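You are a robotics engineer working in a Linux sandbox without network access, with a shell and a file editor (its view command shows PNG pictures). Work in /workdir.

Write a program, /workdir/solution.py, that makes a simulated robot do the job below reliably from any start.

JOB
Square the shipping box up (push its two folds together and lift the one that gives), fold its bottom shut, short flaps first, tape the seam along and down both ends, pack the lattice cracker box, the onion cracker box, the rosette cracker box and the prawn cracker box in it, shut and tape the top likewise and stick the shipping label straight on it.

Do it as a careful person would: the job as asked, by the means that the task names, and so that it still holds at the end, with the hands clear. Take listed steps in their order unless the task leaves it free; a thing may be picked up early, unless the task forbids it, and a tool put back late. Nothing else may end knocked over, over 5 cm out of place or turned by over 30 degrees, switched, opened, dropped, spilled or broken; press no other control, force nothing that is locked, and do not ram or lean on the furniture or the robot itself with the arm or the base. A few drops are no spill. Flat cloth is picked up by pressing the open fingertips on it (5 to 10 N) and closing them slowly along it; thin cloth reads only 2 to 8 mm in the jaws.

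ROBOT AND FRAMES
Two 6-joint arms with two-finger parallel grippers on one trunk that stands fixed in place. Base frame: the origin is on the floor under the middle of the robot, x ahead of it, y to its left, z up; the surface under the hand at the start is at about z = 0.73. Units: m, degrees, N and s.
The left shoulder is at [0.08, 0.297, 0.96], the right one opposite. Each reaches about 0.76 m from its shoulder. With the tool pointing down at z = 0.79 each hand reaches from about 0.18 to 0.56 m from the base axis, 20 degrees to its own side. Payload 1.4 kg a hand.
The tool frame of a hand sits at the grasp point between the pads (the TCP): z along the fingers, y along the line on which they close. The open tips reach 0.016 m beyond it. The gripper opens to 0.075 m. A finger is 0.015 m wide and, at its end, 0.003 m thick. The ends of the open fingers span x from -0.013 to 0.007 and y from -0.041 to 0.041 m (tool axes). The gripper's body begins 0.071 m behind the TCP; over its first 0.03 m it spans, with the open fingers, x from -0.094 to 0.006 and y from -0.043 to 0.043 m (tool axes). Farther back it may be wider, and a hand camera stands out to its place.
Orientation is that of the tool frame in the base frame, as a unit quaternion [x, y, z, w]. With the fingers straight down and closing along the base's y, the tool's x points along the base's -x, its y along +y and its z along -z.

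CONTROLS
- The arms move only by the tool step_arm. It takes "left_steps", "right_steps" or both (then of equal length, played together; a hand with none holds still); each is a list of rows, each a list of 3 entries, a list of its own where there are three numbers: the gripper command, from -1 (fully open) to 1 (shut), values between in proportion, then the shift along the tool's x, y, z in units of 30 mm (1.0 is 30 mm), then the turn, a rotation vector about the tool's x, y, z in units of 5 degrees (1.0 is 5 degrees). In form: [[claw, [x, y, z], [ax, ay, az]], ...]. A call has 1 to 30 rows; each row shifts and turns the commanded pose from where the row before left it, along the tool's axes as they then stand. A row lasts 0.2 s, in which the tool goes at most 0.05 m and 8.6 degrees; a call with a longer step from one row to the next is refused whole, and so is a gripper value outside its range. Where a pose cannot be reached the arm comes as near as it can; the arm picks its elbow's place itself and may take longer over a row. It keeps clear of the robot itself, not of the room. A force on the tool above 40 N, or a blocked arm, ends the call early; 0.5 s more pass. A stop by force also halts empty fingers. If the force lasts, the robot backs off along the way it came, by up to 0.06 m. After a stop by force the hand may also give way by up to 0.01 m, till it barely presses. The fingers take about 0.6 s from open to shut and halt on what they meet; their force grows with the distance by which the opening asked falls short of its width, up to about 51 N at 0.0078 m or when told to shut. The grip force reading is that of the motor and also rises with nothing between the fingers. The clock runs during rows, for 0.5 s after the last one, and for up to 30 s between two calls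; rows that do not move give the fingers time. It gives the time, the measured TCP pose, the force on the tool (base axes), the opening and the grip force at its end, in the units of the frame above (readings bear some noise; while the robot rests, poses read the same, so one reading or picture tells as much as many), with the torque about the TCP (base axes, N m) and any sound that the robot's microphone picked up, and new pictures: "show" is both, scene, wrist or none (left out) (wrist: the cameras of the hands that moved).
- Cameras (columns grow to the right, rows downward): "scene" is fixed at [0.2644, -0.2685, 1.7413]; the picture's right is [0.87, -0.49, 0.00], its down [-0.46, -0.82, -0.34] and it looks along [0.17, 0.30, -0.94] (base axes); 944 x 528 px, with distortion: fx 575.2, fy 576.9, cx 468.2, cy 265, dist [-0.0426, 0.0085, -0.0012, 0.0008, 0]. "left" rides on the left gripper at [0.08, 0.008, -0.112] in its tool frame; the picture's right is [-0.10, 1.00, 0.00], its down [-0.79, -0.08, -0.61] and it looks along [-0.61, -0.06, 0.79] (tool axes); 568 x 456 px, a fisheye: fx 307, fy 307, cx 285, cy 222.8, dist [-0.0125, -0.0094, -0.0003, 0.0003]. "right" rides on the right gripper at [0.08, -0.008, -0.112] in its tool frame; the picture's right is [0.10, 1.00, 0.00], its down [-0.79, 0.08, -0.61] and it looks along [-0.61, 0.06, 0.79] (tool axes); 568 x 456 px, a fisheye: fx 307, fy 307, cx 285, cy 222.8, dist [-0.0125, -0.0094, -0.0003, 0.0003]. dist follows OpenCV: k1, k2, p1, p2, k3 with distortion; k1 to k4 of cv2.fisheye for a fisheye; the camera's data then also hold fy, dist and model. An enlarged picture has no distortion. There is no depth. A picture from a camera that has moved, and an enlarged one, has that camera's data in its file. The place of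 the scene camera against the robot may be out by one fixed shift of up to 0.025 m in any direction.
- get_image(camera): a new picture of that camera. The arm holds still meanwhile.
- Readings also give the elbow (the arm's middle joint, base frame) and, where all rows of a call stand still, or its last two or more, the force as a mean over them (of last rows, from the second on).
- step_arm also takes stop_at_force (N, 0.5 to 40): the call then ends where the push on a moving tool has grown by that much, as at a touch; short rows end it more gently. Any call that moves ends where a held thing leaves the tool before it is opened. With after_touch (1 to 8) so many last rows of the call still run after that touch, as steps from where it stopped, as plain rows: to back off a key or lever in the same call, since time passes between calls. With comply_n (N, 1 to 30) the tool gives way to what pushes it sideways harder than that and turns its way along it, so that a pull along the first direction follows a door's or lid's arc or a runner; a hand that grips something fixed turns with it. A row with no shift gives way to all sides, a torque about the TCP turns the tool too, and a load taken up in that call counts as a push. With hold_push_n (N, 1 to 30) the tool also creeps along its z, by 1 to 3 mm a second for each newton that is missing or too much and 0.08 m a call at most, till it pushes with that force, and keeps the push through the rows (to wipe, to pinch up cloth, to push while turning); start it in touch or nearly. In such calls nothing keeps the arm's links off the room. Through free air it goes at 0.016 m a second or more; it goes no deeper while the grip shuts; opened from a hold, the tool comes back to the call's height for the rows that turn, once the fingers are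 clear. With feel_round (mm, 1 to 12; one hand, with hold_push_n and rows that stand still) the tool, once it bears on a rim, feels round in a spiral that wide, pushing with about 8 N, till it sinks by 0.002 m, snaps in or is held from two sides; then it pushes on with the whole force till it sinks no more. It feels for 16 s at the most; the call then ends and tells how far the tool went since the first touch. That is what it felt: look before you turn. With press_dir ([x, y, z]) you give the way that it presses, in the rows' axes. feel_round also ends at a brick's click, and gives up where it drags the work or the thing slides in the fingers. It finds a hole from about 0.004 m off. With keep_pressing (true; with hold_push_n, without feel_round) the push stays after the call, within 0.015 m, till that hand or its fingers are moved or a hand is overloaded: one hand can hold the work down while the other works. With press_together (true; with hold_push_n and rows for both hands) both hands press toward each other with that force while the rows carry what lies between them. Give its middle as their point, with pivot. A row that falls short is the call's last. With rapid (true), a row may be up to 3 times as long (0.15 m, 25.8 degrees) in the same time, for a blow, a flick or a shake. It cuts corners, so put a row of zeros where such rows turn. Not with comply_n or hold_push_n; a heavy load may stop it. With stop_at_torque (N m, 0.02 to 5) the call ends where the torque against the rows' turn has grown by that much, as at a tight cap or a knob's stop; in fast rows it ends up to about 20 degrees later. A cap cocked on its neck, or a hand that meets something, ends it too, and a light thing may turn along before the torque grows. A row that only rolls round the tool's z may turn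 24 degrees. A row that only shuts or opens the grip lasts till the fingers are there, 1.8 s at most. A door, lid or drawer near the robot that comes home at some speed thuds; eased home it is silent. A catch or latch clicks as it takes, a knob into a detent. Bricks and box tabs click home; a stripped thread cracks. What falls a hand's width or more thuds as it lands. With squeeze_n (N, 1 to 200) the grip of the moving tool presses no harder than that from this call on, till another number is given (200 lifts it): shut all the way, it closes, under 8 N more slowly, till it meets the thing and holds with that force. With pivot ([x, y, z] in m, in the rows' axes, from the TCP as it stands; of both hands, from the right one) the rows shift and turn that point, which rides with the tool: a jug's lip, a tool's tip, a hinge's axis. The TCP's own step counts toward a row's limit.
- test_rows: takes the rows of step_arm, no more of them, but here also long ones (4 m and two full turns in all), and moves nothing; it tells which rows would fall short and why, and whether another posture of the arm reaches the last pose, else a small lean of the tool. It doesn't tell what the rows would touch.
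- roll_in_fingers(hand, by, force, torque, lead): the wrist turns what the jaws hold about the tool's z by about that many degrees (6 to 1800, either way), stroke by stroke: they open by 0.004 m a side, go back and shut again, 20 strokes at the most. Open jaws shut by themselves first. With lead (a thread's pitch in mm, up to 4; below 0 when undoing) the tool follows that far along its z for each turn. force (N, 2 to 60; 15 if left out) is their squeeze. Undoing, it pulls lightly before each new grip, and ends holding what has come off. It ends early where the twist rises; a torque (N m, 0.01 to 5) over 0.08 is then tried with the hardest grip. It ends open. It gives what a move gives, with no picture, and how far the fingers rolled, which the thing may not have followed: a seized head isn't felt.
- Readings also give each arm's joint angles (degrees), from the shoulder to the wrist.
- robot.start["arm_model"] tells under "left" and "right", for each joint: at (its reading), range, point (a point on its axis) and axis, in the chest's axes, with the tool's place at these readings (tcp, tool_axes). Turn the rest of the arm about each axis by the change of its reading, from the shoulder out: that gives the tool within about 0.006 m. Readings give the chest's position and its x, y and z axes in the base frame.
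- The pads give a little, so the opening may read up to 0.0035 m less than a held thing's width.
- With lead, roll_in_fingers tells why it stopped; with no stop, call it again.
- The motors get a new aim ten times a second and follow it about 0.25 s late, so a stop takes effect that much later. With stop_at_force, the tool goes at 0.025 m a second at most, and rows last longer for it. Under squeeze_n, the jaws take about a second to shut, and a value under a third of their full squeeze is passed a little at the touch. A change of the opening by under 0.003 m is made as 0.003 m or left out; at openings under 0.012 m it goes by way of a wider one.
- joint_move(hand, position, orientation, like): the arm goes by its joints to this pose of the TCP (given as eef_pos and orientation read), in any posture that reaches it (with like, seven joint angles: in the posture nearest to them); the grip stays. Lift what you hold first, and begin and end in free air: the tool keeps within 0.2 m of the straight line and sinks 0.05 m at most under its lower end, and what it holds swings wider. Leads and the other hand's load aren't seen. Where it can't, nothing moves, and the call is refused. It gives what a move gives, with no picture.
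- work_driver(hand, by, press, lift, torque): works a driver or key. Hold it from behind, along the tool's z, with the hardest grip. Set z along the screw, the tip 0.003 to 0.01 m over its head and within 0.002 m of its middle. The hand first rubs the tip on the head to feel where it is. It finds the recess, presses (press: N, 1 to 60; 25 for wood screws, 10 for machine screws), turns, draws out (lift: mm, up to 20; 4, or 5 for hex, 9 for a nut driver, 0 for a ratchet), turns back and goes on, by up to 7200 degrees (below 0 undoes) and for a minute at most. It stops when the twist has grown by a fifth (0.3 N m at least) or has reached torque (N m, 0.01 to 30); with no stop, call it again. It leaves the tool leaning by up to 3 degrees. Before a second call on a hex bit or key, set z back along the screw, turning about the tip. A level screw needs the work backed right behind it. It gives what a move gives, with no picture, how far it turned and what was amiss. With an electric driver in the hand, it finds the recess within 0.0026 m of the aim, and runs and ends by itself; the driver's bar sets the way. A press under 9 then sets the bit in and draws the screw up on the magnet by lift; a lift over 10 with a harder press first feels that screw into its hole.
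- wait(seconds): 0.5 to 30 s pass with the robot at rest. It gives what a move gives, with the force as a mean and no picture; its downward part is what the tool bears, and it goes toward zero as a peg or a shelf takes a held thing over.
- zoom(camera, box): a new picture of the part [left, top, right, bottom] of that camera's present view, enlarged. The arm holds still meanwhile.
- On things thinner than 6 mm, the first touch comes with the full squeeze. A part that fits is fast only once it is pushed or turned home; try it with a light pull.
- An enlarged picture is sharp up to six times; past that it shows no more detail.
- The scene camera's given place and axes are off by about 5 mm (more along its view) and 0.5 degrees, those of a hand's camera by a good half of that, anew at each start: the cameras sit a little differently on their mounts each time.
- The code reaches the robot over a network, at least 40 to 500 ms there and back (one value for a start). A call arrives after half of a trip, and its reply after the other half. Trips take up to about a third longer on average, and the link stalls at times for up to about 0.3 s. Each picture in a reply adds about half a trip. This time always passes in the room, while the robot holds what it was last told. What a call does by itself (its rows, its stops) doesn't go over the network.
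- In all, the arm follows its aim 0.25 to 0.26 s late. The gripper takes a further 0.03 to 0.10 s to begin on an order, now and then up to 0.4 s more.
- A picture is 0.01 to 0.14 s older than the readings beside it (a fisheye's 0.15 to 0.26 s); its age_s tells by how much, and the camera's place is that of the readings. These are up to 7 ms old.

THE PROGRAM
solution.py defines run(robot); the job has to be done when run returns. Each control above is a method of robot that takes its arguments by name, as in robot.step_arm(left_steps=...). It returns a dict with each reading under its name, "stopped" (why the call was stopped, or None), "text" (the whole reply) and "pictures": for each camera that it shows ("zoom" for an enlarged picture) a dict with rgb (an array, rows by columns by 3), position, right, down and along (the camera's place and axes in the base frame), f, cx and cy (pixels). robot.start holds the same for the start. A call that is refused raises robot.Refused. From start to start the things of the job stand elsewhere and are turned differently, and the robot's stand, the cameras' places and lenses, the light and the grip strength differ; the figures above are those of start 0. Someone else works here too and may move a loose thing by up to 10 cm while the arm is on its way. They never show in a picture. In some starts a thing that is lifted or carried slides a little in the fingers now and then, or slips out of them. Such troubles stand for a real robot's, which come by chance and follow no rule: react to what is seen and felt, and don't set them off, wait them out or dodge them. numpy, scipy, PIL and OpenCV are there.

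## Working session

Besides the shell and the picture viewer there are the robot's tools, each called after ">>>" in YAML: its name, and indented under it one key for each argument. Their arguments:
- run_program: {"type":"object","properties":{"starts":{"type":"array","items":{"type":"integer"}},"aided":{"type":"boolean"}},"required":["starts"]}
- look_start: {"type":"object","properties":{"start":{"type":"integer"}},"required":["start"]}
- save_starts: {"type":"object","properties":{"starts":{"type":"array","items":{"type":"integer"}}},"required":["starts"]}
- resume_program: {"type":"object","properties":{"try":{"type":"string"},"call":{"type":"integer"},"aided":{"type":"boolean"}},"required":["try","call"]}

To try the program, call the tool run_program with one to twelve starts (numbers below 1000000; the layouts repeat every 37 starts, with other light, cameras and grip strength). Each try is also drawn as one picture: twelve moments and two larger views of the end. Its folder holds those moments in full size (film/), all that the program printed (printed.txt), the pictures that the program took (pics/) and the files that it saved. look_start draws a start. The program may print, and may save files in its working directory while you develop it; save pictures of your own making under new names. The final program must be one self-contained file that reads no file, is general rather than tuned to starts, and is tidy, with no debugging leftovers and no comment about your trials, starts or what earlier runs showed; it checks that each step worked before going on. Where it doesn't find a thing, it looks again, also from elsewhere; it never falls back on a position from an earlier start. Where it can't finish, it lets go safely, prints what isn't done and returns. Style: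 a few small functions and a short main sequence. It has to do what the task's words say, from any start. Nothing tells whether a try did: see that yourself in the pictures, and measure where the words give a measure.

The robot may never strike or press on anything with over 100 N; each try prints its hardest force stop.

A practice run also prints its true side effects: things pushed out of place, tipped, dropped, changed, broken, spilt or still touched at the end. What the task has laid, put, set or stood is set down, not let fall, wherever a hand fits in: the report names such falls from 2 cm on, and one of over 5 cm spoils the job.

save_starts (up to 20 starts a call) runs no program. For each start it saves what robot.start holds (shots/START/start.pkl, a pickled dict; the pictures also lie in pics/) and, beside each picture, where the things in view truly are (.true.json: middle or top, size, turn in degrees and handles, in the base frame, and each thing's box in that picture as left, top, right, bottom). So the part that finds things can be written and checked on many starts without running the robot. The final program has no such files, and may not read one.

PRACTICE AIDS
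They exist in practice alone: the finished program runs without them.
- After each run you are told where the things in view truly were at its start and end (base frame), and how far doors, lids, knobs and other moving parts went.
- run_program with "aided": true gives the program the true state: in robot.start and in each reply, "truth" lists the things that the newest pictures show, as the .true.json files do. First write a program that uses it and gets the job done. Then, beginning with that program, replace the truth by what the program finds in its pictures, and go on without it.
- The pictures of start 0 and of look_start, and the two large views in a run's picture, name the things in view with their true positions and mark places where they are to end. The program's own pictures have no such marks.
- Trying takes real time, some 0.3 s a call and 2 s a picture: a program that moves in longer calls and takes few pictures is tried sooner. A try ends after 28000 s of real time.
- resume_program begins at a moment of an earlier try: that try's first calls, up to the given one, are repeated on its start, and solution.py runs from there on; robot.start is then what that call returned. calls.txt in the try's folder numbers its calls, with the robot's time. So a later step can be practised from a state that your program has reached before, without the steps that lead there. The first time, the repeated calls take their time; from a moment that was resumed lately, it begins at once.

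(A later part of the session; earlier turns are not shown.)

```bash
cd /workdir; wc -l src/*.py; cat src/a_geometry.py src/b_arms.py
```

```text
   162 src/a_geometry.py
   293 src/b_arms.py
   331 src/c_vision.py
   240 src/d_scene.py
   111 src/e_poses.py
   205 src/e_things.py
   346 src/f_box.py
   176 src/g_fold.py
   120 src/h_tape.py
    63 src/i_flip.py
    52 src/j_pack.py
    73 src/k_label.py
    98 src/x_main.py
   161 src/y_dev.py
    29 src/z_main.py
  2460 total
"""Squares up a shipping box, closes and tapes its bottom, packs it, closes and tapes its top and labels it.

Lengths are in metres, angles in degrees, and poses are 4 x 4 matrices in the base frame. In the box's own
frames x runs along the seam, from its left end to its right end, and y points away from the robot.
"""
import copy
import itertools
import re

import cv2
import numpy as np
from scipy.optimize import least_squares
from scipy.spatial.transform import Rotation

X, Y, Z = EYE = np.eye(3)
TABLE = 0.73
OPEN = 0.075
RANDOM = np.random.default_rng(0)


class Trouble(Exception):
    """A step did not have the effect that it should have."""


def check(condition, complaint):
    if not condition:
        raise Trouble(complaint)


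def succeeds(action, subject):
    subject.rig.stops = 0
    try:
        action(subject)
    except Trouble as trouble:
        print("Trouble:", trouble)
        return False
    return True


# ---------------------------------------------------------------- geometry

def length(v):
    return np.sqrt(np.einsum("...i,...i", v, v))


def unit(v):
    return np.asarray(v, float) / length(v)[..., None]


def grid(*axes):
    return np.stack(np.meshgrid(*axes, indexing="ij"), -1).reshape(-1, len(axes)).astype(float)


def spin(axis, angle):
    """Rotation about coordinate axis 0, 1 or 2; angle may be an array."""
    t, i, j = np.radians(angle), (axis + 1) % 3, (axis + 2) % 3
    R = np.zeros(np.shape(t) + (3, 3))
    R[..., axis, axis] = 1
    R[..., i, i] = R[..., j, j] = np.cos(t)
    R[..., j, i], R[..., i, j] = np.sin(t), -np.sin(t)
    return R


def toward(heading):
    return spin(2, heading)[..., 0]


def heading_of(T):
    return np.degrees(np.arctan2(T[..., 1, 0], T[..., 0, 0]))


def wrapped(angle, period=360):
    return (angle + period / 2) % period - period / 2


def pose(p=(0, 0, 0), R=EYE):
    T = np.zeros(np.broadcast_shapes(np.shape(p)[:-1], np.shape(R)[:-2]) + (4, 4))
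    T[..., :3, :3], T[..., :3, 3], T[..., 3, 3] = R, p, 1
    return T


def level(spot, z):
    """The level frame at height z over a spot (x, y, heading)."""
    spot = np.asarray(spot, float)
    return pose(spot * [1, 1, 0] + z * Z, spin(2, spot[..., 2]))


def spot_of(T):
    return np.array([T[0, 3], T[1, 3], heading_of(T)])


def shifted(T, d):
    return pose(T[..., :3, 3] + d, T[..., :3, :3])


def raised(T, dz):
    return shifted(T, dz * Z)


def backed(T, distance):
    return shifted(T, -distance * T[..., :3, 2])


def nudged(T, change):
    return pose(T[..., :3, 3] + change[..., 3:], Rotation.from_rotvec(change[..., :3], degrees=True).as_matrix() @ T[..., :3, :3])


def difference(A, B):
    """The change that nudges B into A."""
    turn = Rotation.from_matrix((A @ inverse(B))[..., :3, :3]).as_rotvec(degrees=True)
    return np.concatenate([turn, (A - B)[..., :3, 3]], -1)


def apart(A, B):
    """The distance between two poses, with six degrees counting as a centimetre."""
    change = difference(A, B)
    return length(change[3:]) + length(change[:3]) / 600


def blend(A, B, share):
    return nudged(A, share * difference(B, A))


def inverse(T):
    return np.linalg.inv(T)


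def place(T, P):
    """A point, or rows of points, of the frame or frames T in the base frame."""
    if np.ndim(P) == 1:
        return T[..., :3, :3] @ P + T[..., :3, 3]
    return P @ np.swapaxes(T[..., :3, :3], -1, -2) + T[..., None, :3, 3]


def frame(z, x):
    y = unit(np.cross(z, x))
    return np.array([np.cross(y, unit(z)), y, unit(z)]).T


def down(heading=0, pitch=0):
    """Fingers down, then swung by pitch toward the heading."""
    return spin(2, heading) @ spin(1, -np.asarray(pitch)) @ np.diag([-1., 1, -1])


def tip_at(p, R, x=-0.003):
    """The tool pose that has the end of the fingers, at x across their width, at p."""
    return pose(np.asarray(p) - R @ [x, 0, 0.016], R)


def goal_in(frames, goal):
    """A goal is a pose, or a pose and the force with which to push there; returns both in the base frame."""
    T, force = goal if isinstance(goal, tuple) else (goal, 0 * Z)
    return frames @ T, frames[..., :3, :3] @ force


def block_gap(centres, radii, block):
    """Distances of spheres from a block, which is a frame and three half sizes."""
    T, half = block
    d = np.abs(T[:3, :3].T @ centres.reshape(-1, 3).T - (T[:3, 3] @ T[:3, :3])[:, None]) - half[:, None]
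    return (np.sqrt((np.maximum(d, 0) ** 2).sum(0)) + np.minimum(d.max(0), 0)).reshape(centres.shape[:-1]) - radii


# ---------------------------------------------------------------- the arms

LIMITS = np.array([[-148, -88, 28.8, -88, 2, -118], [148, 118, 175, 88, 178, 118]])
STIFFNESS = np.array([80, 80, 80, 10, 10, 10])
WRIST = np.array([0.044, 0, 0.1665])
FINGER = [(0.003, 0.012, 0.004), (-0.009, 0.012, 0.004), (0.002, -0.025, 0.005), (-0.045, -0.025, 0.005),
          (0, -0.055, 0.007), (-0.07, -0.052, 0.006)]
PALM = [(x, y, -0.086, 0.016) for y in (-0.028, 0.028) for x in (-0.079, -0.044, -0.009)] + [
    (-0.044, 0, -0.122, 0.036), (-0.044, 0, -0.1665, 0.04), (0.03, 0, -0.122, 0.012), (0.085, 0, -0.118, 0.022)]
GUARD = np.array([(-0.04, 0, -0.069, 0.086), (0, -0.036, 0, 0.033), (0, 0.036, 0, 0.033), (0.085, 0, -0.127, 0.035), (-0.044, 0, -0.1665, 0.052)])
TRUNK = (pose((0, 0, 0.827)), np.array([0.144, 0.415, 0.025]))
STRAIGHT_EDGE, SLANTED_EDGE = 0.007, -0.013


class Arm:
    """One arm. Angles and poses are the true ones: what the motors read plus the offsets found by the camera."""

    def __init__(self, name, side):
        self.name, self.side = name, side
        self.axis = np.array([0.06, 0.3 * side, 0.96])
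        self.offset, self.seat, self.lag, self.miss = np.zeros((4, 6))
        self.jaws = self.width = OPEN
        self.q = self.reading = self.aim = self.sent = self.camera = self.grip = None
        self.adrift = False
        self.carry(None)

    def carry(self, spheres, weight=0., centre=(0, 0, 0), tip=(0, 0, 0.016), name=None):
        """Notes what the hand holds, and the point at which it pushes on things."""
        self.holds = name
        self.held = np.zeros((0, 4)) if spheres is None else np.array(spheres)
        self.weight, self.centre, self.tip = weight, np.array(centre), np.array(tip)

    @property
    def pose(self):
        return self.fk(self.q)

    @property
    def mount(self):
        return self.camera @ nudged(pose(), self.seat)

    def links(self, q):
        """The joints' places, their axes and the tool pose."""
        s, R, p, places, axes = self.side, EYE, self.axis, [], []
        chain = ((2, -s, (0.02, 0, 0)), (1, 1, (0, 0, 0.264)), (1, 1, (-0.06, 0, 0.245)),
                 (1, 1, (0, 0, 0.074)), (0, -s, (0, 0, 0)), (2, -s, WRIST))
        for i, (axis, sign, step) in enumerate(chain):
            R = R @ spin(axis, sign * (q[..., i] - 90 * (i == 4)))
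            places.append(p + 0 * R[..., 0])
            axes.append(sign * R[..., axis])
            p = p + R @ step
        return np.stack(places, -2), np.stack(axes, -2), pose(p, R)

    def fk(self, q):
        return self.links(q)[2]

    def ik(self, T):
        """Joint angles for a pose; out of reach, the elbow's angle runs on below its limit."""
        R, angle = T[..., :3, :3], lambda y, x: np.degrees(np.arctan2(y, x))
        wrist = T[..., :3, 3] - R @ WRIST - self.axis
        swing = angle(wrist[..., 1], wrist[..., 0])
        M = spin(2, -swing) @ R
        pitch = (angle(M[..., 0, 2], M[..., 2, 2]) + 45) % 360 - 45
        yaw = np.degrees(np.arcsin(np.clip(-M[..., 1, 2], -1, 1)))
        M = spin(0, -yaw) @ spin(1, -pitch) @ M
        r = length(wrist[..., :2]) - 0.02 - 0.074 * np.sin(np.radians(pitch))
        z = wrist[..., 2] - 0.074 * np.cos(np.radians(pitch))
        a, b = 0.264, np.hypot(0.06, 0.245)
        cosine = (r * r + z * z - a * a - b * b) / (2 * a * b)
        bend = np.arccos(np.clip(cosine, -1, 1))
        shoulder = angle(r, z) - angle(b * np.sin(bend), a + b * np.cos(bend))
        elbow = np.degrees(bend) + angle(0.06, 0.245)
        return np.stack([-self.side * swing, shoulder, elbow - 100 * np.maximum(cosine - 1, 0), pitch - shoulder - elbow,
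                         90 - self.side * yaw, -self.side * angle(M[..., 1, 0], M[..., 0, 0])], -1)

    def margin(self, T, force=None):
        """Degrees that are left to the nearest joint limit; those of a nearly straight elbow count for less."""
        q = (self.ik(T) if force is None else self.pushing(T, force)) - self.offset
        return np.minimum((q - LIMITS[0]) * [1, 1, 0.6, 1, 1, 1], LIMITS[1] - q).min(-1)

    def pushing(self, T, force):
        """The aim at which the soft joints bear the load and push with this force at pose T."""
        q = self.ik(T)
        places, axes, _ = self.links(q)
        moment = sum(np.cross(place(T, point)[..., None, :] - places, np.asarray(push)[..., None, :])
                     for push, point in ((force, self.tip), (self.weight * Z, self.centre)))
        return q + np.degrees((axes * moment).sum(-1) / STIFFNESS)

    def aim_for(self, T, force):
        """The pose to ask for; one much farther from the hand would count as a blocked arm."""
        q = self.ik(T)
        give = self.pushing(T, force) + self.lag - q
        return self.fk(q + give * 0.095 / max(length(self.fk(q + give)[:3, 3] - T[:3, 3]), 0.095))

    def as_read(self, T):
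        """The nearest pose within the joints' limits, as the motors count it."""
        check(self.margin(T).min() > -35, "the %s hand cannot reach far enough" % self.name)
        return self.fk(np.clip(self.ik(T) - self.offset, LIMITS[0] - [-1, -1, 5, -1, -1, -1], LIMITS[1] - 1))

    def leeway(self, T, places):
        """How far the hand is from where the controller stops it, near the trunk and the upper arm."""
        centres, shoulder = place(T, GUARD[:, :3]), places[..., 1:2, :]
        upper = places[..., 2:3, :] - shoulder
        along = np.clip(((centres - shoulder) * upper).sum(-1, keepdims=True) / 0.264 ** 2, 0, 1)
        return (np.minimum(block_gap(centres, 0, TRUNK), length(centres - shoulder - along * upper) - 0.027) - GUARD[:, 3]).min(-1)

    def spheres(self, T=None, width=None, links=None):
        """Centres and radii of spheres that cover the hand, the arm and what it holds."""
        T, y = self.pose if T is None else T, (self.width if width is None else width) / 2 + 0.002
        hand = np.vstack([[(x, s * y, z, r) for s in (-1, 1) for x, z, r in FINGER], PALM])
        places, axes, _ = links or self.links(self.ik(T))
        shoulder, elbow, knuckle, wrist = (places[..., i, :] for i in (1, 2, 3, 4))
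        arm = [wrist + 0.07 * self.side * axes[..., 4, :], knuckle + 0.04 * self.side * axes[..., 4, :]]
        arm += [shoulder + k * (elbow - shoulder) for k in (0.3, 0.65, 1)]
        arm += [elbow + k * (knuckle - elbow) for k in (0.25, 0.5, 0.75, 1)]
        centres = np.concatenate([place(T, hand[:, :3]), np.stack(arm, -2), place(T, self.held[:, :3])], -2)
        return centres, np.r_[hand[:, 3], [0.034] * 2, [0.045] * 3, [0.04] * 4, self.held[:, 3]]

    def clearance(self, T, blocks, width=None, other=None, floor=TABLE):
        """The least gap between the arm and the floor, the blocks, the trunk and the other arm's spheres."""
        links = self.links(self.ik(T))
        centres, radii = self.spheres(T, width, links)
        gap = np.minimum(centres[..., 2] - radii - floor, np.where(np.arange(len(radii)) > 30, block_gap(centres, radii, TRUNK), 1))
        for block in blocks:
            gap = np.minimum(gap, block_gap(centres, radii, block))
        for centre, radius in zip(*other or ((), ())):
            gap = np.minimum(gap, length(centres - centre) - radius - radii - 0.02)
        return np.minimum(gap.min(-1), self.leeway(T, links[0]) + 0.003)

    def ease(self, frames, goal, blocks, width=0.06, floor=TABLE - 0.04, least=-10):
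        """For a goal in each of the frames, the joints' margin or, if that is less, the clearance in steps of 2 mm."""
        T, force = goal_in(frames, goal)
        shape, score = T.shape[:-2], []
        T, force = T.reshape(-1, 4, 4), np.broadcast_to(force, shape + (3,)).reshape(-1, 3)
        for i in range(0, len(T), 1000):
            part = T[i:i + 1000]
            margin = self.margin(part, force[i:i + 1000] if self.weight or force.any() else None)
            near = margin > least
            margin[near] = np.minimum(margin[near], 500 * self.clearance(part[near], blocks, width, floor=floor))
            score += list(margin)
        return np.reshape(score, shape)

    def easiest(self, within, poses, blocks, width=0.06, floor=TABLE - 0.04, cost=0.):
        """The easiest of several poses in a frame, or the first that is easy enough, and its score."""
        score = self.ease(within, poses, blocks, width, floor)
        best = (np.minimum(score, 10) - cost).argmax()
        return poses[best], score[best]

    def route(self, goal, blocks, other):
        """Poses that lead to the goal by two via points of the joints, clear of the blocks and the other arm."""
        ends = np.array([self.aim, goal])
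        first, last = self.ik(ends)
        width, share = max(self.width, self.jaws), np.linspace(0, 1, 13)[1:, None]
        room = self.clearance(ends, blocks, width, other) - 0.003

        def cost(vias):
            knots = np.concatenate([np.tile(first, (len(vias), 1, 1)), vias, np.tile(last, (len(vias), 1, 1))], 1)
            T = self.fk((knots[:, :-1, None] * (1 - share) + knots[:, 1:, None] * share).reshape(len(vias), -1, 6))
            P = T[..., :3, 3]
            need = np.minimum(0.035, (room + 0.3 * length(P[:, :, None] - ends[:, :3, 3])).min(-1))
            lack = np.maximum(need - self.clearance(T, blocks, width, other), 0).max(1)
            way = length(np.diff(P, axis=1)).sum(1) + np.abs(np.diff(knots, axis=1)).max(-1).sum(1) / 400
            return 100 * lack + way, lack, T

        vias = np.array([[first + (last - first) * k / 3 for k in (1, 2)]])
        costs, lack, T = cost(vias)
        for count, spread in enumerate((30, 30, 15, 15, 8, 40, 20, 10)):
            if lack[costs.argmin()] < (0.004 if count > 4 else 1e-6 if count == 0 else -1):
                break
            noise = RANDOM.normal(size=(60, 2, 6)) * spread * [0.6, 0.7, 0.7, 1, 1, 1] * (np.arange(60) > 0)[:, None, None]
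            vias = np.clip(vias[[costs.argmin()]] + noise, LIMITS[0] + self.offset + 6, LIMITS[1] + self.offset - 6)
            costs, lack, T = cost(vias)
        return list(T[costs.argmin(), 2::3])


def stepped(ways, speed, turn):
    """Cuts the arms' ways into equal numbers of steps; the first pose of a way is where it begins."""
    steps = {arm: [] for arm in ways}
    for i in range(max(map(len, ways.values())) - 1):
        legs = {arm: (way + way[-1:] * (i + 1))[i:i + 2] for arm, way in ways.items()}
        changes = [difference(*leg) for leg in legs.values()]
        count = int(np.ceil(max(max(length(d[:3]) / turn, length(d[3:]) / speed, 1e-3) for d in changes)))
        for arm, leg in legs.items():
            steps[arm] += [blend(*leg, (k + 1) / count) for k in range(count)]
    return steps


class Rig:
    """Moves the two arms."""

    def __init__(self, robot):
        self.robot, self.heard, self.stops = robot, "", 0
        self.left, self.right = self.arms = Arm("left", 1), Arm("right", -1)
        self.read(robot.start)
        for arm in self.arms:
            arm.aim = arm.sent = arm.pose
            arm.camera = inverse(arm.pose) @ camera_pose(robot.start["pictures"][arm.name])

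    def other(self, arm):
        return self.left if arm is self.right else self.right

    def read(self, reply):
        self.heard += " " + str(reply.get("heard") or "")
        for arm in self.arms:
            arm.reading = pose(reply[arm.name + "_eef_pos"], Rotation.from_quat(reply[arm.name + "_orientation"]).as_matrix())
            arm.q, arm.width = arm.ik(arm.reading) + arm.offset, reply[arm.name + "_grip_width"]

    def play(self, ways, speed=0.03, turn=6, hold=0, **options):
        """Takes the arms' aims through the poses of their ways, together; a stop by force ends that."""
        ways = stepped({arm: [arm.aim] + way for arm, way in ways.items()}, speed, turn)
        for arm, way in ways.items():
            arm.aim, ways[arm] = way[-1], list(arm.as_read(np.array(way + way[-1:] * hold)))
        while any(ways.values()):
            ways = stepped({arm: [arm.sent] + way for arm, way in ways.items()}, 0.049, 8.5)
            stopped, done = self.send({arm: way[:30] for arm, way in ways.items()}, options), 30
            if stopped and "left the tool" not in stopped:
                self.stops += 1
                return check(self.stops < 12, "the arms keep running into things")
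            if stopped:
                done = 1 + np.argmin(sum(length(np.array(way[:30])[:, :3, 3] - arm.sent[:3, 3]) for arm, way in ways.items()))
            ways = {arm: way[done:] for arm, way in ways.items()}

    def send(self, ways, options):
        """One call of step_arm; returns why it was stopped, if it was."""
        steps = {}
        for arm, way in ways.items():
            D = inverse(np.array([arm.sent] + way[:-1])) @ way
            turns = Rotation.from_matrix(D[:, :3, :3]).as_rotvec(degrees=True)
            steps[arm.name + "_steps"] = [[1 - 2 * arm.jaws / OPEN, list(d / 0.03), list(w / 5)] for d, w in zip(D[:, :3, 3], turns)]
        try:
            reply = self.robot.step_arm(**steps, **options)
        except self.robot.Refused as refusal:
            raise Trouble("a move was refused: %s" % refusal)
        self.read(reply)
        for arm, way in ways.items():
            arm.sent = way[-1]
            if reply["stopped"] or arm.name + " hand out of reach" in reply["text"]:
                arm.sent, arm.aim, arm.adrift = arm.reading, arm.pose, True
        return reply["stopped"]

    def go(self, goals, within=pose(), learn=0., slack=0.04, touching=(), **options):
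        """Moves through one goal or a list of goals for each arm, and returns the larger miss.

        With learn, that share of the last miss is added to the aim, up to slack, to make up for the joints'
        friction. For an arm that is touching a surface, the miss along its push is left out of that.
        """
        ways, last = {}, {}
        for arm, way in goals.items():
            way = [goal_in(within, goal) for goal in (way if isinstance(way, list) else [way])]
            arm.lag = arm.lag + learn * arm.miss if learn else np.zeros(6)
            T, force = way[-1]
            aim = arm.fk(arm.ik(T) + arm.lag)
            if arm in touching:
                aim = shifted(aim, (place(T, arm.tip) - place(aim, arm.tip)) @ unit(force) * unit(force))
            share = slack / max(length(aim[:3, 3] - T[:3, 3]), slack)
            arm.lag = np.clip(share * (arm.ik(aim) - arm.ik(T)), -15, 15)
            ways[arm], last[arm] = [arm.aim_for(*goal) for goal in way], way[-1]
        self.play(ways, **options)
        errors = []
        for arm, (T, force) in last.items():
            error = place(T, arm.tip) - place(arm.pose, arm.tip)
            if arm in touching:
                depth = error @ unit(force) * unit(force)
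                T, error = shifted(T, -depth), error - depth
            arm.miss = arm.ik(T) - arm.q
            errors.append(length(error))
        return max(errors)

    def settle(self, goals, within=pose(), tries=2, tolerance=0.005, learn=1., speed=0.012, **options):
        """Goes to the goals and corrects the aim until the hands are there."""
        for _ in range(tries):
            error = self.go(goals, within, learn, speed=speed, **options)
            if error < tolerance:
                break
        return error

    def grip(self, arm, width, rows=3, **options):
        arm.jaws = width
        self.play({arm: [arm.aim]}, hold=rows, **options)

    def transit(self, arm, goal, blocks, width=None, speed=0.04):
        """Goes to a pose in free air by a way that keeps clear of things."""
        arm.jaws = arm.jaws if width is None else width
        self.go({arm: arm.route(goal, blocks, self.other(arm).spheres())}, speed=speed, turn=speed * 180)
        if arm.adrift and not len(arm.held):
            T, q = arm.as_read(goal), arm.ik(goal) - arm.offset
            try:
                self.read(self.robot.joint_move(hand=arm.name, position=list(T[:3, 3]), like=list(np.insert(q, 2, 0)),
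                                                orientation=list(Rotation.from_matrix(T[:3, :3]).as_quat())))
            except self.robot.Refused:
                return
            arm.sent, arm.aim, arm.adrift, arm.miss = T, goal, False, arm.ik(goal) - arm.q
```

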